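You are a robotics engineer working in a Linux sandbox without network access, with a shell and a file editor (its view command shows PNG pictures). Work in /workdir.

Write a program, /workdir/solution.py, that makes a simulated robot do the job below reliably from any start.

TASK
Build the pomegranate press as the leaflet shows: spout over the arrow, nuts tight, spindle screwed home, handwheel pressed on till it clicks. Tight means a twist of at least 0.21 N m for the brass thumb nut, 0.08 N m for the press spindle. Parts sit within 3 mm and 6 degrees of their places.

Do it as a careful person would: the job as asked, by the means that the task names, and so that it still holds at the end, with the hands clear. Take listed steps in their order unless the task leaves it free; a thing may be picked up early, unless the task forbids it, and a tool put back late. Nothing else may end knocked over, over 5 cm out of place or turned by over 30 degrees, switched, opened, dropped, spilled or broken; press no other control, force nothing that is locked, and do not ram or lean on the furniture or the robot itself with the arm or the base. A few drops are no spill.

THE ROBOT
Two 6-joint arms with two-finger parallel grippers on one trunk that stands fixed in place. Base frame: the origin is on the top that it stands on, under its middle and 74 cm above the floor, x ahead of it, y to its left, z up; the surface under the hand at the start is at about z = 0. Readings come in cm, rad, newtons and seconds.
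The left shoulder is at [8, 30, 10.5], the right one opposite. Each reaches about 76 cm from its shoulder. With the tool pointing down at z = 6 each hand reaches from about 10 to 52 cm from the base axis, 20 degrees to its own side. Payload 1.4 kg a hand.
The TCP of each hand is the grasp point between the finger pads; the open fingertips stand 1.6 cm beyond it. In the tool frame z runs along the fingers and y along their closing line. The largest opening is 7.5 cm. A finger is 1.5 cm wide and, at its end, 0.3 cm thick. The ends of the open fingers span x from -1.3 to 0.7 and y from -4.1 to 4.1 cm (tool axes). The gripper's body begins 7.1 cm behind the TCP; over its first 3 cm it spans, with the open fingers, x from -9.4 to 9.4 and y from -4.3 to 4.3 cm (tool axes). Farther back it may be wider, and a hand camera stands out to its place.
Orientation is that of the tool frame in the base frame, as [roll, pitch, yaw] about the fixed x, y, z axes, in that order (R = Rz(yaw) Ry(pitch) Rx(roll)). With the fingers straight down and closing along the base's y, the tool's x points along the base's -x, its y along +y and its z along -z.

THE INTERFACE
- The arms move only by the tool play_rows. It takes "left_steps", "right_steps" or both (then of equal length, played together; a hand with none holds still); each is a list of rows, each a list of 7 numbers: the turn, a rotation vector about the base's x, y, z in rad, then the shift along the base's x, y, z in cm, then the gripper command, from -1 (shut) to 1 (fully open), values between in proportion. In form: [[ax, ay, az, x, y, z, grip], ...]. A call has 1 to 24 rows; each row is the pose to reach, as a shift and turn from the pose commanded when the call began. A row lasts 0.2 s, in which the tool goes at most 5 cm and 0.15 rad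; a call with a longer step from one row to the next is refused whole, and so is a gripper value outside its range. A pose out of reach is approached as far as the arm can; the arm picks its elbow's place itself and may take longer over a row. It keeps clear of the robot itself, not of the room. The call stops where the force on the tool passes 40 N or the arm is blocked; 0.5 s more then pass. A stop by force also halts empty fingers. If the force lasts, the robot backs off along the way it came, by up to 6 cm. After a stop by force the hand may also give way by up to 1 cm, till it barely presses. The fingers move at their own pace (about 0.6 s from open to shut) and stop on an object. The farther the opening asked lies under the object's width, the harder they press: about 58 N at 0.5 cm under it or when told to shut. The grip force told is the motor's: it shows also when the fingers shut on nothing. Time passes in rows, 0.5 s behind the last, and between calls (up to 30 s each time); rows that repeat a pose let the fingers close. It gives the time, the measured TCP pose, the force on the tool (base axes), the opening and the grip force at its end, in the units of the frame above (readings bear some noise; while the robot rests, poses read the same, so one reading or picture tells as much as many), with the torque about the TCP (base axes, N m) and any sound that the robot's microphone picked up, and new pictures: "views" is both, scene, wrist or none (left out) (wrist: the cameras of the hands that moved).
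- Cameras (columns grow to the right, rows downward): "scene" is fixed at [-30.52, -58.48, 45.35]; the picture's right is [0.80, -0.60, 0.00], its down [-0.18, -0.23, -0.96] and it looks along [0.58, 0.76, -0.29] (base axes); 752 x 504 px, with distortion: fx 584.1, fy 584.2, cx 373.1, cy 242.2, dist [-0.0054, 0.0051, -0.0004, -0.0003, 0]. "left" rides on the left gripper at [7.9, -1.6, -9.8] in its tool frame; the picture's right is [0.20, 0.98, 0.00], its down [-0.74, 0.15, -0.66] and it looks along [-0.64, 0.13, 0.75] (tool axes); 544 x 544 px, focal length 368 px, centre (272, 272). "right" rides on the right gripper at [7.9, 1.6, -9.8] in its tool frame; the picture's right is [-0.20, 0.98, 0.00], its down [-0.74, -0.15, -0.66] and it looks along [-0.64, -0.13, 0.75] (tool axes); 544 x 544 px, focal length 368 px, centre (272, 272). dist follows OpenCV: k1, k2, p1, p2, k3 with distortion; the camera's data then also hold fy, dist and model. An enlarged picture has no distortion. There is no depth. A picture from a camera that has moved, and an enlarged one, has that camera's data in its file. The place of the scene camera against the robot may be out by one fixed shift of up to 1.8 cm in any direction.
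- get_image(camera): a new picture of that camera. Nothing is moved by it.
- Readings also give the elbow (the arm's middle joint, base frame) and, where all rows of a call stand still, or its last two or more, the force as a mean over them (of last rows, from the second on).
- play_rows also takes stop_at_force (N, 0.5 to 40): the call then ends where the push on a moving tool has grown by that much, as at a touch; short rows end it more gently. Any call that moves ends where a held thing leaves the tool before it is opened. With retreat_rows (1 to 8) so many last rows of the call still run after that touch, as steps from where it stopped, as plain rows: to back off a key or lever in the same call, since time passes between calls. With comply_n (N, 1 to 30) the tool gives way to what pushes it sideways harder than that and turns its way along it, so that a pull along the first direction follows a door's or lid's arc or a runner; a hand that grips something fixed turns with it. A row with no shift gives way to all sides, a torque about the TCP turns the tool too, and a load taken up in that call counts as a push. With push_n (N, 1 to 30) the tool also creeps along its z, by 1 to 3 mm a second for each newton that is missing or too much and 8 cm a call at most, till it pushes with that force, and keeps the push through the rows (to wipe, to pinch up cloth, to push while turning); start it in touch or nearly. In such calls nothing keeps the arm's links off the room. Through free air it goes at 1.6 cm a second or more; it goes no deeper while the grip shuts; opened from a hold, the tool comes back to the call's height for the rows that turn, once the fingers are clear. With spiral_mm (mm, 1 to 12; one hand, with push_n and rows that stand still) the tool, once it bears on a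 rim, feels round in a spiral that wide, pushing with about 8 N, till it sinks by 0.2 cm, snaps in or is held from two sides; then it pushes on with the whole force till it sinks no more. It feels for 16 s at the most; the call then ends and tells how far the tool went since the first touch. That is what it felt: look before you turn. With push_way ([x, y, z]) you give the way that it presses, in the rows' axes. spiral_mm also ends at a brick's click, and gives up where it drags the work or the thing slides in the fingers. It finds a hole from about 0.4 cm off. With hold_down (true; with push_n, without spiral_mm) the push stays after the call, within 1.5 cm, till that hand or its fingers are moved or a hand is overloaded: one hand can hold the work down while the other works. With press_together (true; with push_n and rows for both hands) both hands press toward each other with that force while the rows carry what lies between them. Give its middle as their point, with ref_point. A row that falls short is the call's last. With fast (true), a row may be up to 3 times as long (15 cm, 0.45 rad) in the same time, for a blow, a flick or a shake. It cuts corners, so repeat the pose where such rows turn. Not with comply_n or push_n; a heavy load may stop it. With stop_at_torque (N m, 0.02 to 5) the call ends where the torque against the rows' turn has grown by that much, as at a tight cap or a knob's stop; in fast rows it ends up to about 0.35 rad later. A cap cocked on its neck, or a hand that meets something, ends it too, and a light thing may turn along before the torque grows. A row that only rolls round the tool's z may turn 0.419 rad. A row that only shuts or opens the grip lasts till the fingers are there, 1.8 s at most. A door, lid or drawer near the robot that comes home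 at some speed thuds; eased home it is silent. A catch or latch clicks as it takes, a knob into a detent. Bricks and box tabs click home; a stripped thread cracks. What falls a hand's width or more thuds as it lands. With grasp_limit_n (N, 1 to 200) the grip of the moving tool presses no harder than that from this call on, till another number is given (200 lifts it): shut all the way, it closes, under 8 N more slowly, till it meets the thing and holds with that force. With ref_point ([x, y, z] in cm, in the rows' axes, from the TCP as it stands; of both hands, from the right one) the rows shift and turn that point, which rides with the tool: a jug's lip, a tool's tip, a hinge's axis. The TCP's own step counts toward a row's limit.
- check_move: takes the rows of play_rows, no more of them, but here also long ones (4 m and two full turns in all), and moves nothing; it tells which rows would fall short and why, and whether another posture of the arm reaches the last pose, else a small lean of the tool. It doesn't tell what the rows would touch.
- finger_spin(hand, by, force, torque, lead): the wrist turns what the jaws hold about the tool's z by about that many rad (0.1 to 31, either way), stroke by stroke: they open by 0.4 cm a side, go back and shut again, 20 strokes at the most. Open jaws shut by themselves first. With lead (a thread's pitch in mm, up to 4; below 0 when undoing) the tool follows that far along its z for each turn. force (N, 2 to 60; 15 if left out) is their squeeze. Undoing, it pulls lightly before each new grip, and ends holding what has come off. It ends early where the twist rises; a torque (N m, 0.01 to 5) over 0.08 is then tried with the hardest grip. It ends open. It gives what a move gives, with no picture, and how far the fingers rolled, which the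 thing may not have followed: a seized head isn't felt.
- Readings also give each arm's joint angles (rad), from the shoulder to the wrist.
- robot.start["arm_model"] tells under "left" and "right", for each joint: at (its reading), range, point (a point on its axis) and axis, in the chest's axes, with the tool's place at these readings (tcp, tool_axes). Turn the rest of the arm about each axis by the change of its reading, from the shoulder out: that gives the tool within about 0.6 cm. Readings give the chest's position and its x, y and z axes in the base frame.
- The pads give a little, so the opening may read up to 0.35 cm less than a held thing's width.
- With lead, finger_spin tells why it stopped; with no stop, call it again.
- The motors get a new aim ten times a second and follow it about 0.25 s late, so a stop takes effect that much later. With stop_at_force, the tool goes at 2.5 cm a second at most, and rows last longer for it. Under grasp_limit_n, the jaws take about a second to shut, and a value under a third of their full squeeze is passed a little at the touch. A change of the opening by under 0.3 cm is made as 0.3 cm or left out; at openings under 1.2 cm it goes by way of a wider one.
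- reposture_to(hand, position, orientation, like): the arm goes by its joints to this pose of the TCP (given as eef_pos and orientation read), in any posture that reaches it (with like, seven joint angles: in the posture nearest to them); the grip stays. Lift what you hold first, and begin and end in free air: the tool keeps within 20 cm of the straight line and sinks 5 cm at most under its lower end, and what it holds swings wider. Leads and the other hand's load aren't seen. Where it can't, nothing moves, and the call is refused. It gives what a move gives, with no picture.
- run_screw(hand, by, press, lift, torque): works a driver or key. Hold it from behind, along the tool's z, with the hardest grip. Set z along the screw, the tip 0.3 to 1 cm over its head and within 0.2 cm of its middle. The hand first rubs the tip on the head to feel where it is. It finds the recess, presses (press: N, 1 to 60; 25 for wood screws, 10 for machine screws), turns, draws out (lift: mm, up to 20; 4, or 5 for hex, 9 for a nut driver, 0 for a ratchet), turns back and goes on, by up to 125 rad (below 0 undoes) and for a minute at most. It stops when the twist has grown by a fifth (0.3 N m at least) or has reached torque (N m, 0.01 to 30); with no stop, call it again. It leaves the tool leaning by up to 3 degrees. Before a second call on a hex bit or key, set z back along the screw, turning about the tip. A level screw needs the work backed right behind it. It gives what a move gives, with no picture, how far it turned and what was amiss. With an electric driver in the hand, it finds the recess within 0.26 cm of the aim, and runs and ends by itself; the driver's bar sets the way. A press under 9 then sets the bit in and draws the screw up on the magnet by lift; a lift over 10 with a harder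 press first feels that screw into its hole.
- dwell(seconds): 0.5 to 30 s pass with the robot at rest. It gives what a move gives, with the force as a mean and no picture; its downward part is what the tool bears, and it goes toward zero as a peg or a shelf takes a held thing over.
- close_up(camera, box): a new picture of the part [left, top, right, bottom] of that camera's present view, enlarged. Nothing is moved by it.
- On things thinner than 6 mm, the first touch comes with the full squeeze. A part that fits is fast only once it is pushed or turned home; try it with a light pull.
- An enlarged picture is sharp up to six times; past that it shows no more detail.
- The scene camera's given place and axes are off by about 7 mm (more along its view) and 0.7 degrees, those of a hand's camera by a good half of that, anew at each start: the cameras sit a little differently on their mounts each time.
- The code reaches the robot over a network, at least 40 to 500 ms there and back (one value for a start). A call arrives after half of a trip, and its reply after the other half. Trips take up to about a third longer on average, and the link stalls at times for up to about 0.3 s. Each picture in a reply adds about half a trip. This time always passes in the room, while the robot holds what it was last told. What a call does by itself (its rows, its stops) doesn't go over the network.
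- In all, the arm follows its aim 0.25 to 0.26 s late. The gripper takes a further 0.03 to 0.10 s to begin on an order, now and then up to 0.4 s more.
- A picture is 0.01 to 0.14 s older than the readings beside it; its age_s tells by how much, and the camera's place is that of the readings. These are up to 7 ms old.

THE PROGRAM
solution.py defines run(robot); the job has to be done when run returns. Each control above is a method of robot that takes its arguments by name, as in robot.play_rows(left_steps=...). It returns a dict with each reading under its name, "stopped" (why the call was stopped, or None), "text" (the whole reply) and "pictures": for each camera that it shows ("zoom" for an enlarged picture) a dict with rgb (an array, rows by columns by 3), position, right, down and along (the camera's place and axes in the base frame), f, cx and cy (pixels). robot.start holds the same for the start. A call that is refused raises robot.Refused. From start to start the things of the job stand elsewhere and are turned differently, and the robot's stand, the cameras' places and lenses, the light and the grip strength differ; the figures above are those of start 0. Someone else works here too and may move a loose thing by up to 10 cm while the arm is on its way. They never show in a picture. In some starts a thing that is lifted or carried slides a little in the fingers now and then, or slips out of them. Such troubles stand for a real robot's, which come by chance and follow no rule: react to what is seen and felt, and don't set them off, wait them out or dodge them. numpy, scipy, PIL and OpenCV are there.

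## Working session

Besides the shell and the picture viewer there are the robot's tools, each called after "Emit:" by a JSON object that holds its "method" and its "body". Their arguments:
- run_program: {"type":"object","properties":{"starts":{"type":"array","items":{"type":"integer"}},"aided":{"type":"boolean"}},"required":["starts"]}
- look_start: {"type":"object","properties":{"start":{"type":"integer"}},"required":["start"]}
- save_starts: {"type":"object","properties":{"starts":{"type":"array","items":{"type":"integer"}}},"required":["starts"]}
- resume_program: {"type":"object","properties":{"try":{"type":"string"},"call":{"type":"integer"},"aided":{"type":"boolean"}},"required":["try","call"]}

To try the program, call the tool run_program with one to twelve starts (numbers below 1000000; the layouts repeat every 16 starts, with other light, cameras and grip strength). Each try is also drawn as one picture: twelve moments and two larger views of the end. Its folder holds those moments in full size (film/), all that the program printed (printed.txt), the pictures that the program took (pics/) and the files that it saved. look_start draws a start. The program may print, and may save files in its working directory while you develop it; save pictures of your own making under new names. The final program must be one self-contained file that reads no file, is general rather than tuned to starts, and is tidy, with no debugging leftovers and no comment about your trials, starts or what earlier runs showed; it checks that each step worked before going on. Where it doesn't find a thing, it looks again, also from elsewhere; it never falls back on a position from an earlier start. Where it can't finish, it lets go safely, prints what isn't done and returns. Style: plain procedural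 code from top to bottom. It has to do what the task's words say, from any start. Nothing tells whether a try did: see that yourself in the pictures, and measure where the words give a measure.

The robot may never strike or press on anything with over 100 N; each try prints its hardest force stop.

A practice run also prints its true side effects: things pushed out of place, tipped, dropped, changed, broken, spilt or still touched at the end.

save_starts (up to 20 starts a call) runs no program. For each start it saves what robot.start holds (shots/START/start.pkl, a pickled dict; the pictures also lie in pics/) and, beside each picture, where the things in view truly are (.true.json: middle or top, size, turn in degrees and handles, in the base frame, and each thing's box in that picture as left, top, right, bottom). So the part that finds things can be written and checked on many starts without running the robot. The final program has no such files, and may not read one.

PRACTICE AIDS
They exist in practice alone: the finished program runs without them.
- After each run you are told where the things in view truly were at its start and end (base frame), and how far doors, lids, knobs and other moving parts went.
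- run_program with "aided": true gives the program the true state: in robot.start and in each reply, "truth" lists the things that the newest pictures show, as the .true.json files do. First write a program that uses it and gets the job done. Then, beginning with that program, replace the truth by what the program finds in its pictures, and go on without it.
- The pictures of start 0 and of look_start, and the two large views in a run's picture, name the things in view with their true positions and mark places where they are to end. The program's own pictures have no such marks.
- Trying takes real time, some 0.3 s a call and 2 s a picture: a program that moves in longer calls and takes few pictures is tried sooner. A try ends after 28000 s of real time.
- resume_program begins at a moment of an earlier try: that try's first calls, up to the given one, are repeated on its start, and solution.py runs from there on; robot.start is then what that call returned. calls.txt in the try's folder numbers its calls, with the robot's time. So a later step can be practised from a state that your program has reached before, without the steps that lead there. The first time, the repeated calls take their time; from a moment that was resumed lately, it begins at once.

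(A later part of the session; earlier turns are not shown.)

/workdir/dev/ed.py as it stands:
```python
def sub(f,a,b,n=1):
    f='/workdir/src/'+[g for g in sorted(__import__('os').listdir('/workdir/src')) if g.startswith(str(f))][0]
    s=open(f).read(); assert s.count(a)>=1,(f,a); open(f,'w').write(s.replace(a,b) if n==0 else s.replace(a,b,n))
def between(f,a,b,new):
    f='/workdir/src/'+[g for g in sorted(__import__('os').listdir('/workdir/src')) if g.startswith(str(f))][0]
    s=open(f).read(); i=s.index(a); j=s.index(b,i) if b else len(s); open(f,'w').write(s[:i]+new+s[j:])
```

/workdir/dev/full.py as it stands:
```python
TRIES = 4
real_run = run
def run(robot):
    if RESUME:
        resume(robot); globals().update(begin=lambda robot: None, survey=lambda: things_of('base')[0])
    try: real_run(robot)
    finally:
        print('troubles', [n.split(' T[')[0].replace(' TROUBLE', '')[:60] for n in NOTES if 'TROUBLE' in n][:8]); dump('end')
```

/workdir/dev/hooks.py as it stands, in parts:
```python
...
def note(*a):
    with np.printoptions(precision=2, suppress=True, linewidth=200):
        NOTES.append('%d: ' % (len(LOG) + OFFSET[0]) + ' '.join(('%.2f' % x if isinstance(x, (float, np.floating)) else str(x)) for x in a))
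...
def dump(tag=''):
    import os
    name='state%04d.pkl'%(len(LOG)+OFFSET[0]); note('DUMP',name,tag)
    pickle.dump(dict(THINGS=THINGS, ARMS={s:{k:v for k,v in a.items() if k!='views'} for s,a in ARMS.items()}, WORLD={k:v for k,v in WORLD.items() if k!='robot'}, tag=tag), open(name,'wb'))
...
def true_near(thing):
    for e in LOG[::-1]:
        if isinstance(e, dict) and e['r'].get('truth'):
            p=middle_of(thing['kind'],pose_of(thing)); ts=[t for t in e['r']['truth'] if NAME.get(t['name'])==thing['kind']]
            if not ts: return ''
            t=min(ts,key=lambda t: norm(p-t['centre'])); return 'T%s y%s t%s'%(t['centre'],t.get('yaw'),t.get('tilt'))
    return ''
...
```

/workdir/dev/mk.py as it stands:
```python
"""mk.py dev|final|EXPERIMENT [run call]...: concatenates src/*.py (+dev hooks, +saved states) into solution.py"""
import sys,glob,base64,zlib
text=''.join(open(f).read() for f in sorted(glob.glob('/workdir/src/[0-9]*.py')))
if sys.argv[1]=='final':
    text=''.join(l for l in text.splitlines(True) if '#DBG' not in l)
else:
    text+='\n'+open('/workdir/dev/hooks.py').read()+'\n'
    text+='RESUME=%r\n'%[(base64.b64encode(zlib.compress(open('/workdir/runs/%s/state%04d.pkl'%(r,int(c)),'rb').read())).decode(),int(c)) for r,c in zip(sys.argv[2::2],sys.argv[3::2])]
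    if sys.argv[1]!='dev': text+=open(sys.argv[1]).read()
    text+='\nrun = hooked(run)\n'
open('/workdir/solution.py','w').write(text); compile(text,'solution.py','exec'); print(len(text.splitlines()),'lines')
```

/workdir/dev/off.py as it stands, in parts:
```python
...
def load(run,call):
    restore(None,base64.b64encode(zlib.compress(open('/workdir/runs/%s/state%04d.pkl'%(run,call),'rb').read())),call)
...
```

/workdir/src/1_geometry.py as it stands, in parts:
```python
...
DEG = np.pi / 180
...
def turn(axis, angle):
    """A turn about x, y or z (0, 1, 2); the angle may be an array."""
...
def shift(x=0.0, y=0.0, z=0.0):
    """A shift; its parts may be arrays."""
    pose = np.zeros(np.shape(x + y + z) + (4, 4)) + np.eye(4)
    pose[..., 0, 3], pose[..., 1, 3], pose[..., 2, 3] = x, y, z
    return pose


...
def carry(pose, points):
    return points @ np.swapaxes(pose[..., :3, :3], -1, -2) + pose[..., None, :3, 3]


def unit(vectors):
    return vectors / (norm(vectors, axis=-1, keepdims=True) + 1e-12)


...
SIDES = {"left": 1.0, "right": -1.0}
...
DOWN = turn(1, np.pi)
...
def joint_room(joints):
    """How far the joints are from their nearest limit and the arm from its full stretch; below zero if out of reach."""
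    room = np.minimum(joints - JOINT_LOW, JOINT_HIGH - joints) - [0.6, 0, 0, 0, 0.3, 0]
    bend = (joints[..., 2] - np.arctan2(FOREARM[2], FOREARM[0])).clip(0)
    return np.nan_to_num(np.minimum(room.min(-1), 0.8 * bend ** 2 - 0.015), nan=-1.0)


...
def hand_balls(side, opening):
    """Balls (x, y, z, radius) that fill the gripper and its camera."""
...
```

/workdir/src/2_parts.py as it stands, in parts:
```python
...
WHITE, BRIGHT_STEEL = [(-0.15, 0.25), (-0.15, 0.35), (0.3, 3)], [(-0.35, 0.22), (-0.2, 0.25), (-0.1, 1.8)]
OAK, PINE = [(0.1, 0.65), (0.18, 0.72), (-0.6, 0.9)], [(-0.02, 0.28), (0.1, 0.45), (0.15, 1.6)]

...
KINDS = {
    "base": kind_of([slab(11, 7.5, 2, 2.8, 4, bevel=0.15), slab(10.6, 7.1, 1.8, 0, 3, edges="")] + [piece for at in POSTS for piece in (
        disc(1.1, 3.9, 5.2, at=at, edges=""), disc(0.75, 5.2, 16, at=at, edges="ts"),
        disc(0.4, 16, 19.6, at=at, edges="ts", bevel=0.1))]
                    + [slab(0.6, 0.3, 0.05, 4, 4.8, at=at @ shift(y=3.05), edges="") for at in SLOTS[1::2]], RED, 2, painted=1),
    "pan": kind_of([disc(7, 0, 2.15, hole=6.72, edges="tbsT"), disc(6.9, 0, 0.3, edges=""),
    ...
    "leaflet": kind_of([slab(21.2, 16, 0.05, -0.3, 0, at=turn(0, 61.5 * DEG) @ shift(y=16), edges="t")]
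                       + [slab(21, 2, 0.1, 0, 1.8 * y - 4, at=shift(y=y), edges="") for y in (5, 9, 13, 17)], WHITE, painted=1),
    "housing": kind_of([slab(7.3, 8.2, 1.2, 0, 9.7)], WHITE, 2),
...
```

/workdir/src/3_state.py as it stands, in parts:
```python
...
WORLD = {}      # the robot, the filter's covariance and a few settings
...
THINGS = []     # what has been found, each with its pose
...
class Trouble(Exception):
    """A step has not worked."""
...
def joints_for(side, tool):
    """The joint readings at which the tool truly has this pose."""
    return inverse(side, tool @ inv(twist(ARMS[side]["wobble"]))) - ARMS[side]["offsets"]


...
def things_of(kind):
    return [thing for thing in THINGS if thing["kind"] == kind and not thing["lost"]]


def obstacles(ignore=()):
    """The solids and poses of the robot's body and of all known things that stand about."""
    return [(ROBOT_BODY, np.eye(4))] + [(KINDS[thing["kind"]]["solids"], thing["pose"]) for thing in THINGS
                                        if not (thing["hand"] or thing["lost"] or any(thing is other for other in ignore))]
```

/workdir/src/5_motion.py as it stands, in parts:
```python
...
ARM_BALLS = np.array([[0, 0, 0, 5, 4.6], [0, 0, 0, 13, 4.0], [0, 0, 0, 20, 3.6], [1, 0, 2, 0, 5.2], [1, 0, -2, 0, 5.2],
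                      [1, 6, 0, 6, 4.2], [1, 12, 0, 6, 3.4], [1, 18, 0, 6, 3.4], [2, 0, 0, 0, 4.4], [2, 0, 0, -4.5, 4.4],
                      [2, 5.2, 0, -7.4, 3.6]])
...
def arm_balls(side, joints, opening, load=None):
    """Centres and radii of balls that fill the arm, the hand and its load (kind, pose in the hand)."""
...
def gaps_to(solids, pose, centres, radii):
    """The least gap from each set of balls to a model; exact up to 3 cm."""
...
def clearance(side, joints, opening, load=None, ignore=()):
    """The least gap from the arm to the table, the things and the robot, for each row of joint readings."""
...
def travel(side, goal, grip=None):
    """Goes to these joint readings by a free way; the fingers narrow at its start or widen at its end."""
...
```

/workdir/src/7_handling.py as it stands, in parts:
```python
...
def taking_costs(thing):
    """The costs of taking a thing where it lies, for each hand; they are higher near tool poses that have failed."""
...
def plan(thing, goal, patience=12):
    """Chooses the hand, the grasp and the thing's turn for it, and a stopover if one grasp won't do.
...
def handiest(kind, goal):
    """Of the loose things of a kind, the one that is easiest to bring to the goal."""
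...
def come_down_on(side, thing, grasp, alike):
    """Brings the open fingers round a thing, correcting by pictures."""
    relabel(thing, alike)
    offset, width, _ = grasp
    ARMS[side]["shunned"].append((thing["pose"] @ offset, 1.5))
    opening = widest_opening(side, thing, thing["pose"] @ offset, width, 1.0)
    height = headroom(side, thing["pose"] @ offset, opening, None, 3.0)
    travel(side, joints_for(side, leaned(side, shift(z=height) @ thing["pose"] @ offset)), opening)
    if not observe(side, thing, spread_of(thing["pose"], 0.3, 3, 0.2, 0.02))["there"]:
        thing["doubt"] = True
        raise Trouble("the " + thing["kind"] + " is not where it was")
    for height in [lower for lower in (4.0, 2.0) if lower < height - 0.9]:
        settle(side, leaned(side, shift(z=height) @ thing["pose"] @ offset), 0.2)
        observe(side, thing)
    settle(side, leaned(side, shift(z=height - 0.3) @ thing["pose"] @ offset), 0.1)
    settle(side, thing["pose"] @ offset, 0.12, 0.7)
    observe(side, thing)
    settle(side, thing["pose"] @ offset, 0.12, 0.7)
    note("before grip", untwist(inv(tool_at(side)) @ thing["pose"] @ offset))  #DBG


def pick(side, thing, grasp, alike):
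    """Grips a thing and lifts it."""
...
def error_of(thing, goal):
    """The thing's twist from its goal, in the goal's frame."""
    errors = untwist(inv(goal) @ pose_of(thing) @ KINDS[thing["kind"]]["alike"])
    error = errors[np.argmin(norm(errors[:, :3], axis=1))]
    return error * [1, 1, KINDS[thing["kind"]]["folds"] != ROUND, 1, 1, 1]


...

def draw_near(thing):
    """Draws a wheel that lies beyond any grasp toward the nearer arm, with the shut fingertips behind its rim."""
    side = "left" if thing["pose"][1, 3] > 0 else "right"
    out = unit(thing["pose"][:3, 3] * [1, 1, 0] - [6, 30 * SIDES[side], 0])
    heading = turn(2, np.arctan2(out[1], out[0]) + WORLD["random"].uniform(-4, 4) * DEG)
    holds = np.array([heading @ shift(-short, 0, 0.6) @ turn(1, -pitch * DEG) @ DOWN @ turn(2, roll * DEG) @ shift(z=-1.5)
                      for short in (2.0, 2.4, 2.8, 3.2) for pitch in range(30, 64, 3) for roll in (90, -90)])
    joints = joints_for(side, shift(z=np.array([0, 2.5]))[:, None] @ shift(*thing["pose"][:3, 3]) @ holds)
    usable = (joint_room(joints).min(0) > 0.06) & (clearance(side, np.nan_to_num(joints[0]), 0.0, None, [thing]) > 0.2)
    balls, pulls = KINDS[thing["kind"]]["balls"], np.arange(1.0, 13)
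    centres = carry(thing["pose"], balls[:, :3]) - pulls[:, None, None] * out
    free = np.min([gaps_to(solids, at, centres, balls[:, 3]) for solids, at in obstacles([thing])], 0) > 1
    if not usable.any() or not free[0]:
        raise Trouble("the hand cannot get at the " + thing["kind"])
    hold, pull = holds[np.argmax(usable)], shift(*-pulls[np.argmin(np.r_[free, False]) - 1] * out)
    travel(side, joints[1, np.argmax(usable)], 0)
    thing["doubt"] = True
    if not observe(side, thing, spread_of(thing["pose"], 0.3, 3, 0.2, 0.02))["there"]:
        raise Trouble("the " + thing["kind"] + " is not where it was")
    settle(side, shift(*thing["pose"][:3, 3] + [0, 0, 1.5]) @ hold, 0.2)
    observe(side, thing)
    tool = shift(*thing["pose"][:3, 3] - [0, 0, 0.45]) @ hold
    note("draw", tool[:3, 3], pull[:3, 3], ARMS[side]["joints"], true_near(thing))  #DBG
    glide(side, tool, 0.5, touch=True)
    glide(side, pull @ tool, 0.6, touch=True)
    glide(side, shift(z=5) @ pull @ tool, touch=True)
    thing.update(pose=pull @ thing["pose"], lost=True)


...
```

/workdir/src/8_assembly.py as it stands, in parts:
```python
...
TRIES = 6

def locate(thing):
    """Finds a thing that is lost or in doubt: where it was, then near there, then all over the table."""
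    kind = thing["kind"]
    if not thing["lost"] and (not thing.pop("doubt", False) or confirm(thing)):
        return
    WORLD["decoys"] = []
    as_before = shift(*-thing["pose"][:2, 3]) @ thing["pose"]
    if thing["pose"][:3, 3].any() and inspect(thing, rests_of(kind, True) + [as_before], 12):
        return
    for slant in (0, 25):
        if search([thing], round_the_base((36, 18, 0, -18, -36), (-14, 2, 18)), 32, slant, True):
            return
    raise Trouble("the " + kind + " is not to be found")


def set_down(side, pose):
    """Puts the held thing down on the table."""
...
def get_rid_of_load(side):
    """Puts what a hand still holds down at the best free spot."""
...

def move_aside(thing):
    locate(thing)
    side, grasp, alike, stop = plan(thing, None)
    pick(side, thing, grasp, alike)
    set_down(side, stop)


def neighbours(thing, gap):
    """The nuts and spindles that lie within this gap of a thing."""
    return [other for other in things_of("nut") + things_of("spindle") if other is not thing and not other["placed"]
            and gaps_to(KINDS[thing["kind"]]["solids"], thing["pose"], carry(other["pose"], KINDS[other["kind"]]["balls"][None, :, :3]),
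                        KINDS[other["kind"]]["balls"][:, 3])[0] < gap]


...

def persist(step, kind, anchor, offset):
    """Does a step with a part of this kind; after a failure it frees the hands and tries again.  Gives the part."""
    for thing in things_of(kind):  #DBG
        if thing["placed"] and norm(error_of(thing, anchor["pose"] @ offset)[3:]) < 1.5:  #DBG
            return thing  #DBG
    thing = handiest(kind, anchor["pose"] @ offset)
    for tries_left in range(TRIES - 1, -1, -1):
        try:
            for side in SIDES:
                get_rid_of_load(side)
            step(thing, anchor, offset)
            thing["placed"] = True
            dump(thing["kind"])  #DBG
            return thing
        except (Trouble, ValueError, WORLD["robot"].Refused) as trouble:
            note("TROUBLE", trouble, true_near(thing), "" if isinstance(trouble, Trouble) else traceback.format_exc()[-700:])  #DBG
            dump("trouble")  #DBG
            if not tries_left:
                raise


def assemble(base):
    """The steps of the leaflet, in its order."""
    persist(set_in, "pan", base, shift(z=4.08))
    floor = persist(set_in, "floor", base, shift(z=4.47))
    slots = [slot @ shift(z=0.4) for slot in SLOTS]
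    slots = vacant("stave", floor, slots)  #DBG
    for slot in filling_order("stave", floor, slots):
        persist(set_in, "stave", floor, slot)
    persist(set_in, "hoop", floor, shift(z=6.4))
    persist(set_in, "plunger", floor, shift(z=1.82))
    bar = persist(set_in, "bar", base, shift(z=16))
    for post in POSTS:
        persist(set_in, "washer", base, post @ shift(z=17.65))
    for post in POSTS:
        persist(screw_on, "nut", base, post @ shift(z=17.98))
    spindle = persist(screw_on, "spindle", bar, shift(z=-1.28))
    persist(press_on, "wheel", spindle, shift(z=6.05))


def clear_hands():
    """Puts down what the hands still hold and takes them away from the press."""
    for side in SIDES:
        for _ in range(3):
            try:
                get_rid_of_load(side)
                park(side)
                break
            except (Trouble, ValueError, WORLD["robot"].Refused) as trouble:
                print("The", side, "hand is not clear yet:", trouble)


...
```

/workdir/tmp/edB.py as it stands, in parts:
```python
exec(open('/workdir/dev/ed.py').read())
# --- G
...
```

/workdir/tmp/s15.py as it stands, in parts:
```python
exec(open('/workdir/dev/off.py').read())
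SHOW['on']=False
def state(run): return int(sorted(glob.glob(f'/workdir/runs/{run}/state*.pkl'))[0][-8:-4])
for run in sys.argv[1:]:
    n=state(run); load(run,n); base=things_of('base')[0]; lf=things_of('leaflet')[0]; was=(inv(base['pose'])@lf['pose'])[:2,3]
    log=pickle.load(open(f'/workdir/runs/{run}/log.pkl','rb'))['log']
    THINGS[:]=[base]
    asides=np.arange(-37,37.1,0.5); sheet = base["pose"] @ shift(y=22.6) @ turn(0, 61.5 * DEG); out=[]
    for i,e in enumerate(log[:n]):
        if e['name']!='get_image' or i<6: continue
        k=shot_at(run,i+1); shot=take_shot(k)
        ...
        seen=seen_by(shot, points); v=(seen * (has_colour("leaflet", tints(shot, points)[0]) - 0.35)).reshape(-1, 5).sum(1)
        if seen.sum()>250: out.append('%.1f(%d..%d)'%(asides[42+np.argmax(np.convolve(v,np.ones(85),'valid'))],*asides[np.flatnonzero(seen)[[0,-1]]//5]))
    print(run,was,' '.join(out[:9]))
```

View /workdir/tmp/m.jpg

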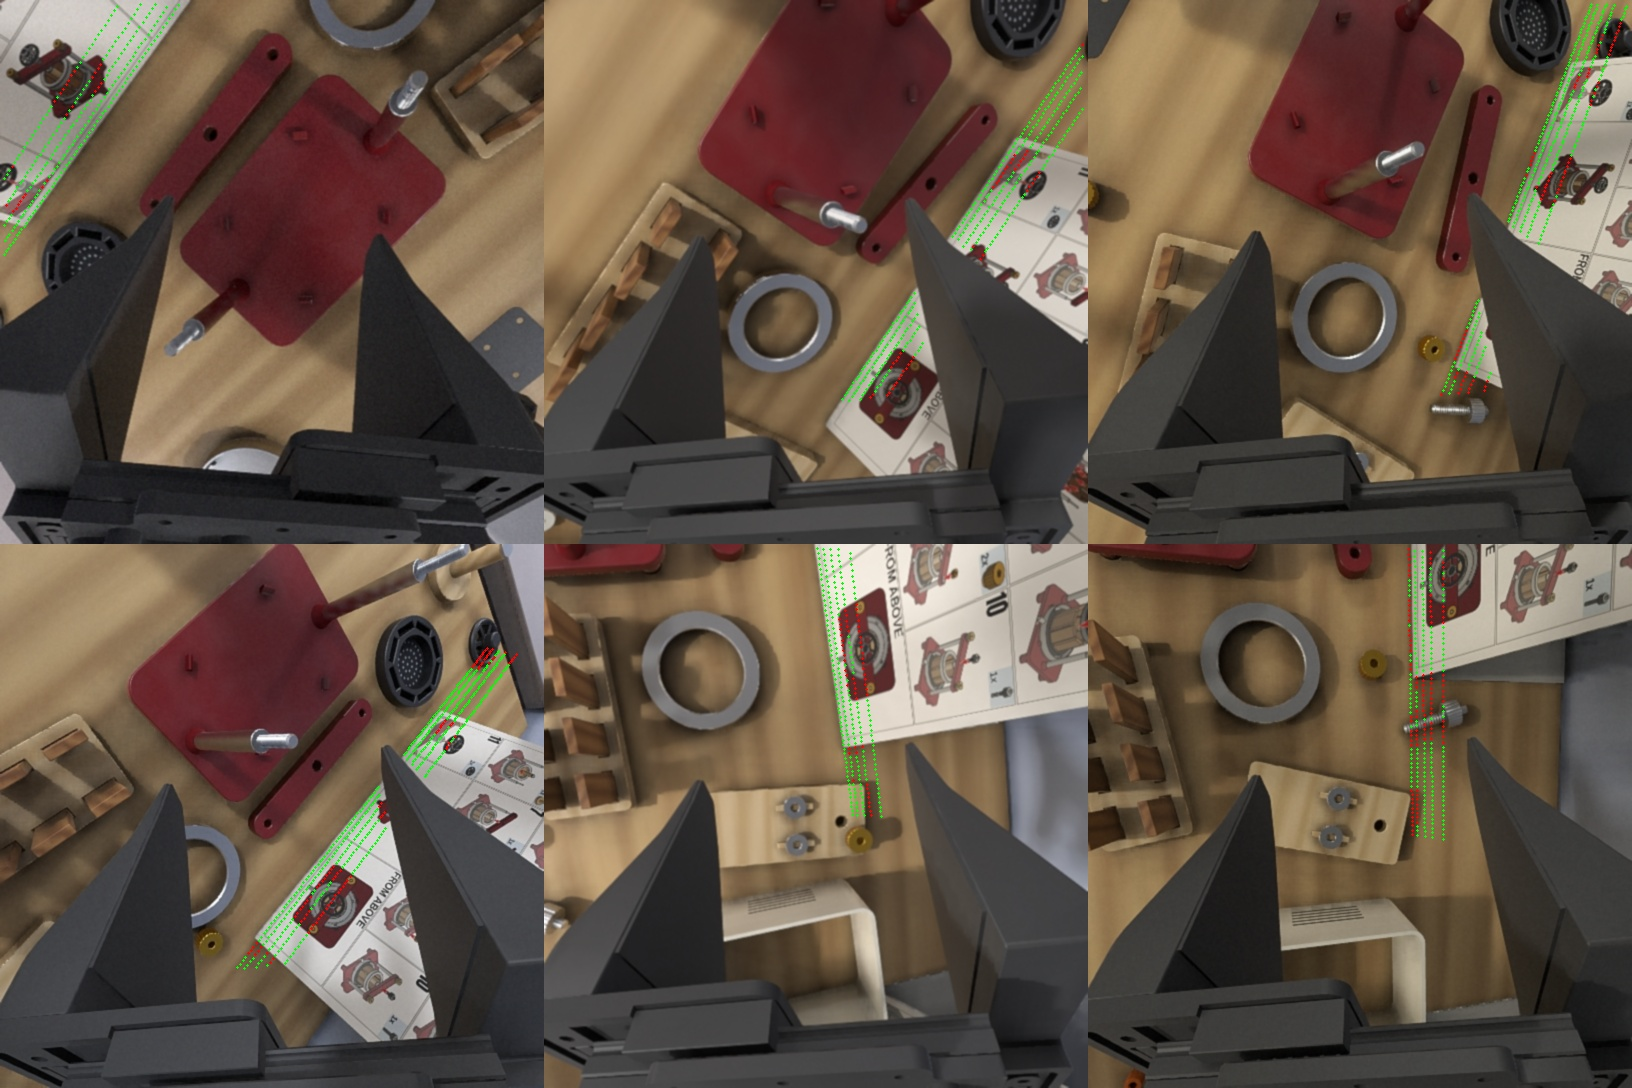

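```bash
cd /workdir; python - <<'E'
exec(open('/workdir/dev/ed.py').read())
sub(2,'OAK, PINE = ','PAPER = [(-0.1, 0.08), (-0.12, 0.14), (0.25, 3)]\nOAK, PINE = ')
sub(2,'WHITE, painted=1)','PAPER, painted=1)')
E
sed -i "s/        if seen.sum()>250: out.append/        tot=tot+v\n        if seen.sum()>250: out.append/; s/; out=\[\]$/; out=[]; tot=0/; s/print(run,was,/print(run,was,'ALL',asides[42+np.argmax(np.convolve(tot,np.ones(85),'valid'))],/" tmp/s15.py; python tmp/s15.py 024_start{48,49,50,51,52,53,54,55,57,58,59,61} 021_start24
```

```text
024_start48 [-1.49 22.91] ALL -1.5 -1.0(-27..6) -1.5(-37..23) -1.5(2..34) -1.0(-17..20)
024_start49 [ 0.01 22.43] ALL 0.0 -1.0(-33..25) 0.0(1..32) 3.0(-19..21) -0.5(-24..7) 0.0(-37..-5)
024_start50 [ 3.35 23.16] ALL 3.5 3.5(-9..36) 3.5(-37..6) 3.5(9..37) 3.0(5..37) 1.0(-37..11)
024_start51 [ 0.08 22.41] ALL 0.0 -0.5(-34..20) 0.0(8..37) 0.0(8..37) 0.5(-24..6) -2.5(-37..0) 0.0(-3..33) -1.0(-22..17) 0.0(-26..5) 0.0(-37..-7)
024_start52 [ 1.09 23.22] ALL 2.0 2.0(-30..6) 1.5(-32..29) 2.5(8..37) 1.5(4..37) 2.5(-37..-1) 2.0(-4..34) 2.0(-29..8) 1.5(-35..-7)
024_start53 [ 0.03 22.59] ALL 0.0 0.0(-34..8) -0.5(-37..21) 0.0(7..37) 0.0(-37..-3) 0.0(-1..34) -1.5(-15..19) 0.0(-32..8) -0.5(-27..8) 0.0(-37..-4)
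024_start54 [-0.07 22.53] ALL 0.0 0.0(-29..6) 0.0(-37..29) 0.0(-28..4) 0.0(-7..23)
024_start55 [-0.95 22.63] ALL 8.0 7.5(-27..25) 8.0(9..37) 7.5(-37..-5) 8.0(-31..6) 5.0(-37..-3) 6.0(-37..-9) 7.5(10..37) 7.5(-6..33)
024_start57 [ 1.46 22.79] ALL 1.5 1.5(-10..35) 1.5(-37..9) 2.0(-4..37) 1.5(2..37) 2.0(-2..28)
024_start58 [ 1.11 23.38] ALL 1.0 1.0(-10..36) 1.0(-32..10) 1.0(-6..30) 0.5(-2..35) 1.5(-37..2) 1.0(-37..-6)
024_start59 [-1.59 23.35] ALL -1.5 -1.5(-31..23) -1.5(7..37) -2.0(11..37) -2.0(-37..0) -1.0(-28..7) -1.5(-5..31) -1.0(-23..18) -10.0(-22..12) -1.5(-35..-7)
024_start61 [-1.88 23.33] ALL -2.0 -1.5(-28..5) -2.0(-7..34) -1.5(-28..4) -4.5(-37..-1)
021_start24 [-1.2 22.6] ALL -1.5 -1.0(-13..35) -1.5(-27..7) -1.5(-37..3) -1.0(-37..-2) -1.0(-6..33) -2.0(-17..27) -2.0(-37..6) -1.5(-37..-7)
```

```bash
cd /workdir; sed -i "s/^base=things_of('base')\[0\]; things_of('leaflet').*/base=things_of('base')[0]\nif len(sys.argv)>2: things_of('leaflet')[0]['pose']=base['pose']@shift(float(sys.argv[2]),22.6)/" tmp/s12.py; sed -i "s/^def inspect(thing,\*a).*/&\ndef confirm(thing): return True/" tmp/s12.py; export OMP_NUM_THREADS=1 OPENBLAS_NUM_THREADS=1; time (printf '%s\n' 024_start48 024_start50 024_start51 024_start52 024_start57 024_start58 024_start61 021_start28 | xargs -P2 -I{} sh -c 'timeout 280 python tmp/s12.py {} > tmp/dry_{}.txt 2>&1'); for f in tmp/dry_*; do echo $f $(grep -c TROUBLE $f) $(tail -1 $f); grep -E "TROUBLE|Error|care" $f | cut -c1-150 | head -3; done
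```

```text
tmp/dry_021_start28.txt 0 83.31728887557983 2889
tmp/dry_024_start48.txt 0 64.42524456977844 2831
tmp/dry_024_start50.txt 0 48.95281505584717 3082
tmp/dry_024_start51.txt 0 40.320576429367065 2699
tmp/dry_024_start52.txt 0 56.24968504905701 2746
tmp/dry_024_start57.txt 0 84.3720703125 3267
tmp/dry_024_start58.txt 0 58.16963982582092 3153
tmp/dry_024_start61.txt 0 118.77917408943176 3151
55: route care 0.60
real	4m54.041s
user	9m8.730s
sys	0m4.856s
```

```bash
cd /workdir; python - <<'E'
import pickle
for r in ('021_start24',):
    d=pickle.load(open(f'/workdir/runs/{r}/log.pkl','rb')); seen={}
    for e in [dict(r=d['start'])]+d['log'][:70]:
        for t in e['r'].get('truth') or []:
            seen.setdefault(t['name'],(t.get('centre') or t.get('top'),t.get('yaw'),t.get('size')))
    for k,v in seen.items():
        if v[0] and v[0][1]>0: print(k,v)
E
grep THINGS runs/021_start24/notes.txt | cut -c1-500; grep -E "TROUBLE|STOP|RESULT" runs/021_start24/notes.txt | cut -c1-140 | tail -8
```

```text
juice pan ([4.2, 64.0, 1.1], 158.0, [14.0, 16.4, 2.2])
basket floor ([38.9, 72.8, 0.9], -92.0, [11.4, 11.4, 1.8])
oak stave ([14.8, 30.3, 4.3], -83.0, [2.9, 0.8, 7.5])
basket hoop ([33.4, 34.4, 0.9], -89.0, [11.1, 11.1, 1.8])
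pressing plunger ([38.0, 87.4, 4.2], -30.0, [7.7, 7.7, 8.3])
crossbar ([39.9, 54.0, 0.8], -86.0, [21.8, 3.4, 1.6])
washer ([36.1, 22.0, 2.7], -90.0, [2.4, 2.4, 0.3])
brass thumb nut ([36.0, 54.7, 1.0], -41.0, [2.8, 2.8, 2.0])
90: THINGS base 27.6 52.7 9.9 a-91; rack 20.0 23.6 1.0 a96; bar 42.6 53.4 0.8 a93; pan 6.9 63.9 1.2 a157; floor 41.9 72.3 0.7 a-3; hoop 35.7 33.8 1.1 a0; block 37.6 19.4 1.3 a-1; plunger 41.3 86.9 4.2 a0; wheel 58.4 85.7 1.1 a0; nut 38.7 54.2 0.8 a0; nut 36.4 11.9 0.8 a0; spindle 54.5 18.4 1.2 a41 L pics 40
```

```bash
cd /workdir; cat > tmp/edC.py <<'E'
exec(open('/workdir/dev/ed.py').read())
between(7,'def draw_near','    thing["doubt"] = True\n    if not observe','''def draw_near(thing):
    """Draws a wheel that lies beyond any grasp toward the nearer arm, with the shut fingertips behind its rim."""
    side = "left" if thing["pose"][1, 3] > 0 else "right"
    out = unit(thing["pose"][:3, 3] * [1, 1, 0] - [6, 30 * SIDES[side], 0])
    ways = np.array([(short, aside, pitch, roll) for short in (2.0, 2.4, 2.8, 3.2) for aside in range(-24, 25, 3)
                     for pitch in range(30, 68, 3) for roll in (90, -90)]).T
    holds = (turn(2, np.arctan2(out[1], out[0])) @ shift(-ways[0], 0, 0.6) @ turn(2, ways[1] * DEG)
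             @ turn(1, -ways[2] * DEG) @ DOWN @ turn(2, ways[3] * DEG) @ shift(z=-1.5))
    joints = joints_for(side, shift(z=np.array([0, 2.5]))[:, None] @ shift(*thing["pose"][:3, 3]) @ holds)
    gaps = clearance(side, np.nan_to_num(joints[0]), 0.0, None, [thing], 0.5)
    usable = (joint_room(joints).min(0) > 0.015) & (gaps > -0.4)
    balls, pulls = KINDS[thing["kind"]]["balls"], np.arange(1.0, 13)
    centres = carry(thing["pose"], balls[:, :3]) - pulls[:, None, None] * out
    free = np.min([gaps_to(solids, at, centres, balls[:, 3]) for solids, at in obstacles([thing])], 0) > 1
    if not usable.any() or not free[0]:
        raise Trouble("the hand cannot get at the " + thing["kind"])
    best = np.argmax(np.where(usable, gaps.clip(max=1) - 0.3 * ways[0] - 0.004 * ways[2], -np.inf))
    hold, pull = holds[best], shift(*-pulls[np.argmin(np.r_[free, False]) - 1] * out)
    note("draw plan", ways[:, best], gaps[best], joint_room(joints[:, best]))  #DBG
    travel(side, joints[1, best], 0)
''')
sub(7,'0.0, None, [thing], 0.5)','0.0, None, [thing])')
between(8,'def move_aside','def neighbours','''def get_in_reach(thing):
    locate(thing)
    for _ in range(2):
        if thing["kind"] == "wheel" and not np.isfinite(taking_costs(thing)).any():
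            draw_near(thing)
            locate(thing)


def move_aside(thing):
    get_in_reach(thing)
    side, grasp, alike, stop = plan(thing, None)
    pick(side, thing, grasp, alike)
    set_down(side, stop)


''')
sub(8,'''        locate(thing)
        if thing["kind"] == "wheel" and not np.isfinite(taking_costs(thing)).any():
            draw_near(thing)
            continue
        side, grasp''','''        get_in_reach(thing)
        side, grasp''')
between(8,'def persist','def assemble','''def persist(step, thing, *more):
    """Does a step with a thing.  After a failure it frees the hands, looks for the thing anew and tries again."""
    for tries_left in range(TRIES - 1, -1, -1):
        try:
            for side in SIDES:
                get_rid_of_load(side)
            return step(thing, *more)
        except (Trouble, ValueError, WORLD["robot"].Refused) as trouble:
            note("TROUBLE", trouble, true_near(thing), "" if isinstance(trouble, Trouble) else traceback.format_exc()[-700:])  #DBG
            dump("trouble")  #DBG
            if not tries_left:
                raise
            thing["doubt"] = True
            thing["lost"] = thing["lost"] or not thing["hand"] and (TRIES - tries_left) % 2 == 0


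def mount(step, kind, anchor, offset):
    """Fits a part of this kind to its place; gives the part."""
    for thing in things_of(kind):  #DBG
        if thing["placed"] and norm(error_of(thing, anchor["pose"] @ offset)[3:]) < 1.5:  #DBG
            return thing  #DBG
    thing = handiest(kind, anchor["pose"] @ offset)
    persist(step, thing, anchor, offset)
    thing["placed"] = True
    dump(thing["kind"])  #DBG
    return thing


def fetch_far_parts():
    """Brings small parts that lie very far off nearer, while the press does not bar the way yet."""
    for thing in things_of("wheel") + things_of("spindle") + things_of("nut"):
        if min(norm(thing["pose"][:2, 3] - [6, 30 * sign]) for sign in SIDES.values()) > 66 and not thing["placed"]:
            try:
                persist(move_aside, thing)
            except Trouble as trouble:
                print("The", thing["kind"], "stays far off for now:", trouble)


''')
s=open('/workdir/src/8_assembly.py').read(); i=s.index('def assemble'); j=s.index('def clear_hands')
body=s[i:j].replace('persist(','mount(').replace('''    mount(set_in, "pan"''','''    fetch_far_parts()
    mount(set_in, "pan"''')
open('/workdir/src/8_assembly.py','w').write(s[:i]+body+s[j:])
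E
python tmp/edC.py; python dev/mk.py dev/full.py; export OMP_NUM_THREADS=1; timeout 400 python tmp/s12.py 021_start24 | cut -c1-220
```

```text
2180 lines
The wheel stays far off for now: the hand cannot get at the wheel
Traceback (most recent call last):
  File "/workdir/tmp/s12.py", line 28, in <module>
    try: assemble(base); clear_hands()
         ~~~~~~~~^^^^^^
  File "all", line 2070, in assemble
  File "all", line 2037, in mount
  File "all", line 2021, in persist
  File "all", line 2008, in press_on
  File "all", line 1998, in put_on
  File "all", line 1986, in set_in
  File "all", line 1963, in bring
  File "all", line 1939, in get_in_reach
  File "all", line 1747, in draw_near
Trouble: the hand cannot get at the wheel

90: TROUBLE the hand cannot get at the wheel  
90: TROUBLE the hand cannot get at the wheel  
90: TROUBLE the hand cannot get at the wheel  
90: plan pan 0 1.44 0.55 grasp [-0.   -0.   -2.09  6.18 -3.02  2.1 ] False
99: route care 0.85
106: plan floor 0 2.82 1.49 grasp [ 0.   -0.35  0.   -0.69  4.5   2.17] False
121: plan stave 0 4.12 1.52 grasp [ 0.55 -0.55  1.5  -0.   -0.6   7.04] False
136: plan stave 0 4.00 0.82 grasp [ 0.55 -0.55  1.5  -0.   -0.6   7.04] False
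151: plan stave 0 2.28 0.84 grasp [ 0.   -0.52  0.   -0.42  0.    7.13] False
167: plan stave 0 6.05 2.15 grasp [ 0.   -0.52  0.   -0.42  0.    7.13] False
182: plan stave 0 6.28 2.17 grasp [ 0.   -0.52  0.   -0.42  0.    7.13] False
198: plan stave 0 6.57 4.92 grasp [ 0.   -0.35  0.   -0.36  0.    7.2 ] False
215: plan stave 0 7.31 4.77 grasp [ 0.   -0.17  0.   -0.28  0.    7.26] [11.59 50.93  0.  ]
230: plan stave 0 1.70 0.64 grasp [ 0.   -0.35  0.   -0.36  0.    7.2 ] False
245: plan stave 0 11.50 8.89 grasp [ 0.   -0.17  0.   -0.28  0.    7.26] [11.59 50.93  0.  ]
259: plan stave 0 2.85 1.34 grasp [ 0.   -0.52  0.   -0.42  0.    7.13] False
274: plan hoop 0 2.33 0.90 grasp [ 0.27 -0.    3.13  0.61  4.78  1.8 ] False
289: plan plunger 0 2.92 1.74 grasp [ 0.   -1.05  0.   -0.39  0.    7.12] False
305: plan bar 0 4.52 1.80 grasp [0.   0.7  0.   2.52 0.   1.69] False
321: plan washer 0 3.49 0.92 grasp [0.   0.7  0.   0.78 0.   1.04] False
339: plan washer 0 3.50 0.90 grasp [ 0.   -0.52  0.   -0.59  0.    1.17] False
355: plan nut 0 1.99 0.97 grasp [0.   0.7  0.   0.26 0.   1.92] False
373: turning 0 [ 0.   -0.7   0.   -0.52  0.    1.7 ] 4.00
397: plan nut 0 3.12 0.85 grasp [ 0.   -0.52  0.   -0.52  0.    2.09] False
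412: turning 0 [ 0.   -0.7   0.   -0.52  0.    1.7 ] 4.00
435: plan spindle 0 6.43 2.13 grasp [-0.   -1.75 -0.   -0.46  0.    4.92] [33.28 36.02  0.56]
448: plan spindle 0 2.30 1.14 grasp [0.   0.87 0.   0.25 0.   5.67] False
465: turning 0 [ 0.   -0.7   0.   -0.47  0.    5.45] 4.00
489: TROUBLE the hand cannot get at the wheel  
489: TROUBLE the hand cannot get at the wheel  
489: TROUBLE the hand cannot get at the wheel  
67.2881166934967 2831
```

```bash
cd /workdir; cat > tmp/s13.py <<'E'
exec(open('/workdir/dev/off.py').read())
def state(run): return int(sorted(glob.glob(f'/workdir/runs/{run}/state*.pkl'))[0][-8:-4])
run='021_start24'; load(run,state(run)); base=things_of('base')[0]; thing=things_of('wheel')[0]; side='left'
out = unit(thing["pose"][:3, 3] * [1, 1, 0] - [6, 30 * SIDES[side], 0])
ways = np.array([(short, aside, pitch, roll) for short in (2.0, 2.4, 2.8, 3.2) for aside in range(-24, 25, 3)
                     for pitch in range(30, 80, 3) for roll in (90, -90,60,-60,30,-30,0)]).T
holds = (turn(2, np.arctan2(out[1], out[0])) @ shift(-ways[0], 0, 0.6) @ turn(2, ways[1] * DEG)
             @ turn(1, -ways[2] * DEG) @ DOWN @ turn(2, ways[3] * DEG) @ shift(z=-1.5))
joints = joints_for(side, shift(z=np.array([0, 2.5]))[:, None] @ shift(*thing["pose"][:3, 3]) @ holds)
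ok=joint_room(joints).min(0)>0.0; print(ok.sum()); ways,joints=ways[:,ok],joints[:,ok]
c,r=arm_balls(side,joints[0],0.0)
G={t['kind']+str(i):gaps_to(KINDS[t['kind']]['solids'],t['pose'],c[:,1:],r[1:]) for i,t in enumerate(THINGS) if t is not thing and not t['lost']}
G['table']=(c[...,2]-r).min(1); G={k:v for k,v in G.items() if v.min()<1}
allg=np.min(list(G.values()),0); print(list(G))
for i in np.argsort(-allg)[:8]: print(ways[:,i],joint_room(joints[:,i]),np.array([v[i] for v in G.values()]))
sub=np.min([v for k,v in G.items() if not k.startswith(('plung','floor'))],0); print('without loose')
for i in np.argsort(-sub)[:14]: print(ways[:,i],joint_room(joints[:,i]),np.array([v[i] for v in G.values()]))
for sh in (2.0,2.4,2.8):
    i=np.argmax(np.where(ways[0]==sh,sub,-9)); print(ways[:,i],joint_room(joints[:,i]),np.array([v[i] for v in G.values()]))
print([ (k, np.round(gaps_to(KINDS['base']['solids'],base['pose'],c[i:i+1,k:k+1],r[k:k+1])[0],2)) for k in range(len(ARM_BALLS))], c[i,:len(ARM_BALLS),2])
E
python tmp/s13.py
```

```text
2561
['base0', 'bar3', 'floor5', 'plunger8', 'leaflet24', 'table']
[  2.8   3.   69.  -90. ] [0.47 0.47] [-0.05  3.   -0.09  0.88 -0.75 -0.28]
[  2.   0.  69. -90.] [0.33 0.33] [-0.44  3.    0.18  0.01 -0.77 -0.28]
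[  2.   0.  66. -90.] [0.27 0.26] [-0.27  3.    0.86  0.14 -0.84  0.25]
[  3.2   3.   69.  -90. ] [0.49 0.49] [-0.08  3.   -0.11  1.05 -0.84 -0.28]
[  3.2   3.   66.  -90. ] [0.46 0.45] [-0.04  3.    0.2   1.12 -0.93  0.25]
[  2. -24.  57.  90.] [0.06 0.02] [ 0.37  3.    1.91 -0.79 -0.93  0.4 ]
[  2.8   3.   66.  -90. ] [0.41 0.4 ] [ 0.07  3.    0.56  0.96 -0.93  0.25]
[  3.2   3.   63.  -90. ] [0.38 0.36] [ 0.03  3.    0.44  1.26 -0.98  0.39]
without loose
[  2.8 -24.   60.   60. ] [0.07 0.03] [ 0.51  3.    1.95 -1.78 -0.72 -0.44]
[  2.8   3.   69.  -90. ] [0.47 0.47] [-0.05  3.   -0.09  0.88 -0.75 -0.28]
[  2.   0.  69. -90.] [0.33 0.33] [-0.44  3.    0.18  0.01 -0.77 -0.28]
[  2.8 -21.   60.   60. ] [0.1  0.06] [ 0.27  3.    1.93 -1.78 -0.78 -0.44]
[  2.   0.  66. -90.] [0.27 0.26] [-0.27  3.    0.86  0.14 -0.84  0.25]
[  2. -24.  63.  90.] [0.24 0.22] [ 0.57  3.    1.24 -1.27 -0.84  0.39]
[  3.2   3.   69.  -90. ] [0.49 0.49] [-0.08  3.   -0.11  1.05 -0.84 -0.28]
[  2. -24.  60.  90.] [0.15 0.13] [ 0.57  3.    1.54 -1.05 -0.9   0.4 ]
[  3.2   3.   66.  -90. ] [0.46 0.45] [-0.04  3.    0.2   1.12 -0.93  0.25]
[  2. -24.  57.  90.] [0.06 0.02] [ 0.37  3.    1.91 -0.79 -0.93  0.4 ]
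[  2.8   3.   66.  -90. ] [0.41 0.4 ] [ 0.07  3.    0.56  0.96 -0.93  0.25]
[  3.2 -24.   60.   60. ] [0.12 0.08] [ 0.57  3.    1.63 -1.78 -0.94 -0.44]
[  2.4 -21.   60.   60. ] [0.05 0.01] [ 0.17  3.    2.27 -1.78 -0.95 -0.44]
[  2. -24.  66.  90.] [0.29 0.29] [ 0.6   3.    0.66 -1.46 -0.95  0.25]
[  2.   0.  69. -90.] [0.33 0.33] [-0.44  3.    0.18  0.01 -0.77 -0.28]
[  2.4 -21.   60.   60. ] [0.05 0.01] [ 0.17  3.    2.27 -1.78 -0.95 -0.44]
[  2.8 -24.   60.   60. ] [0.07 0.03] [ 0.51  3.    1.95 -1.78 -0.72 -0.44]
[(0, np.float64(3.0)), (1, np.float64(3.0)), (2, np.float64(3.0)), (3, np.float64(3.0)), (4, np.float64(0.51)), (5, np.float64(1.18)), (6, np.float64(1.27)), (7, np.float64(3.0)), (8, np.float64(3.0)), (9, np.float64(3.0)), (10, np.float64(3.0))] [11.77 13.8  15.57 17.19 17.19 21.13 19.33 17.54 15.6  13.16 15.95]
```

```bash
cd /workdir; cat > tmp/s13.py <<'E'
exec(open('/workdir/dev/off.py').read())
def state(run): return int(sorted(glob.glob(f'/workdir/runs/{run}/state*.pkl'))[0][-8:-4])
run='021_start24'; load(run,state(run)); base=things_of('base')[0]; thing=things_of('wheel')[0]; side='left'
things_of('leaflet')[0]['pose']=base['pose']@shift(-1.5,22.6)
out = unit(thing["pose"][:3, 3] * [1, 1, 0] - [6, 30 * SIDES[side], 0])
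ways = np.array([(short, aside, pitch, roll,phi) for short in (2.0, 3.1) for aside in range(-45, 25, 4)
                     for pitch in range(45, 76, 4) for roll in (110,90, -90,70,-70,-110) for phi in (-60,-45,-30,-15,0)]).T
holds = (turn(2, np.arctan2(out[1], out[0])+ways[4]*DEG) @ shift(-ways[0], 0, 0.6) @ turn(2, (ways[1]-ways[4]) * DEG)
             @ turn(1, -ways[2] * DEG) @ DOWN @ turn(2, ways[3] * DEG) @ shift(z=-1.5))
joints = joints_for(side, shift(z=np.array([0, 2.5]))[:, None] @ shift(*thing["pose"][:3, 3]) @ holds)
ok=joint_room(joints).min(0)>0.015; print(ok.sum()); ways,joints=ways[:,ok],joints[:,ok]
c,r=arm_balls(side,joints[0],0.0)
G={t['kind']+str(i):gaps_to(KINDS[t['kind']]['solids'],t['pose'],c[:,1:],r[1:]) for i,t in enumerate(THINGS) if t is not thing and not t['lost']}
G['table']=(c[...,2]-r).min(1)+0.4; G={k:v for k,v in G.items() if v.min()<1}
allg=np.min(list(G.values()),0); print(list(G))
for i in np.argsort(-allg)[:5]: print(ways[:,i],joint_room(joints[:,i]),np.array([v[i] for v in G.values()]))
sub=np.min([v for k,v in G.items() if not k.startswith(('plung','floor'))],0); print('without loose')
for i in np.argsort(-sub)[:12]: print(ways[:,i],joint_room(joints[:,i]),np.array([v[i] for v in G.values()]))
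for sh in (0,-15,-30,-45,-60):
    i=np.argmax(np.where((ways[4]==sh)&(ways[0]==2),sub,-9)); print(ways[:,i],joint_room(joints[:,i]),np.array([v[i] for v in G.values()]))
L=things_of('leaflet')[0]
for i in (i,np.argmax(sub)):
  g=np.array([[gaps_to([p],L['pose'],c[i:i+1,k:k+1],r[k:k+1])[0] for k in range(len(r))] for p in KINDS['leaflet']['solids']]); print(g.min(1),[hand_balls(side,0.0)[k-len(ARM_BALLS)] for k in g.argmin(1)[:2]])
E
python tmp/s13.py
```

```text
2604
['base0', 'bar3', 'floor5', 'plunger8', 'leaflet24', 'table']
[  3.1 -33.   57.   90.    0. ] [0.08 0.04] [ 0.05  3.    0.48 -0.06 -0.15  0.8 ]
[  3.1 -33.   61.   90.    0. ] [0.13 0.13] [-0.35  3.   -0.19 -0.33 -0.07  0.79]
[  2. -25.  61.  90. -45.] [0.09 0.06] [-0.1   3.    1.31 -0.37 -0.06  0.79]
[  2. -29.  61.  90. -30.] [0.08 0.05] [-0.4   3.    0.73 -0.15 -0.14  0.79]
[  2. -29.  65.  90. -30.] [0.19 0.17] [-0.52  3.    0.33 -0.46 -0.24  0.78]
without loose
[  3.1 -21.   61.   70.  -45. ] [0.1  0.07] [ 0.46  3.    2.12 -2.43  0.27  0.67]
[  3.1 -25.   61.   70.  -30. ] [0.13 0.1 ] [ 0.17  3.    1.74 -2.67 -0.02  0.67]
[  3.1 -21.   61.   90.  -60. ] [0.13 0.1 ] [-0.03  3.    1.2  -1.2   0.3   0.79]
[  3.1 -33.   61.   70.    0. ] [0.09 0.05] [-0.06  3.    1.56 -2.09 -0.06  0.67]
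[  3.1 -29.   61.   70.  -15. ] [0.13 0.1 ] [-0.02  3.    1.55 -2.79 -0.07  0.67]
[  3.1 -21.   65.   70.  -45. ] [0.23 0.2 ] [ 0.2   3.    1.59 -2.33  0.16 -0.09]
[  2. -25.  61.  90. -45.] [0.09 0.06] [-0.1   3.    1.31 -0.37 -0.06  0.79]
[  3.1 -29.   57.   90.  -15. ] [0.12 0.08] [ 0.1   3.    0.6  -0.83 -0.12  0.8 ]
[  3.1 -21.   65.   70.  -60. ] [0.14 0.12] [-0.13  3.    2.13 -2.18  0.17 -0.09]
[  3.1 -21.   65.   90.  -60. ] [0.24 0.22] [-0.13  3.    0.85 -1.36  0.07  0.78]
[  3.1 -33.   57.   90.    0. ] [0.08 0.04] [ 0.05  3.    0.48 -0.06 -0.15  0.8 ]
[  3.1 -21.   57.   90.  -45. ] [0.09 0.05] [ 0.52  3.    1.34 -1.53 -0.16  0.8 ]
[  2. -33.  61.  90.   0.] [0.06 0.03] [-0.46  3.    0.51  0.54 -0.53  0.79]
[  2. -29.  65.  70. -15.] [0.12 0.1 ] [-0.17  3.    1.9  -1.92 -0.35 -0.09]
[  2. -25.  65.  70. -30.] [0.14 0.12] [ 0.14  3.    2.05 -2.36 -0.22 -0.09]
[  2. -25.  61.  90. -45.] [0.09 0.06] [-0.1   3.    1.31 -0.37 -0.06  0.79]
[  2. -25.  65.  70. -60.] [0.04 0.02] [-0.4   3.    2.64 -1.84 -0.07 -0.09]
[-0.07  0.58  3.    3.    3.  ] [array([-7.8, -2.8, -8.3,  1.8]), array([-7.8, -2.8, -8.3,  1.8])]
[0.27 0.59 3.   3.   3.  ] [array([-7.8, -2.8, -8.3,  1.8]), array([-7.3, -1.3, -6.1,  1.3])]
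```

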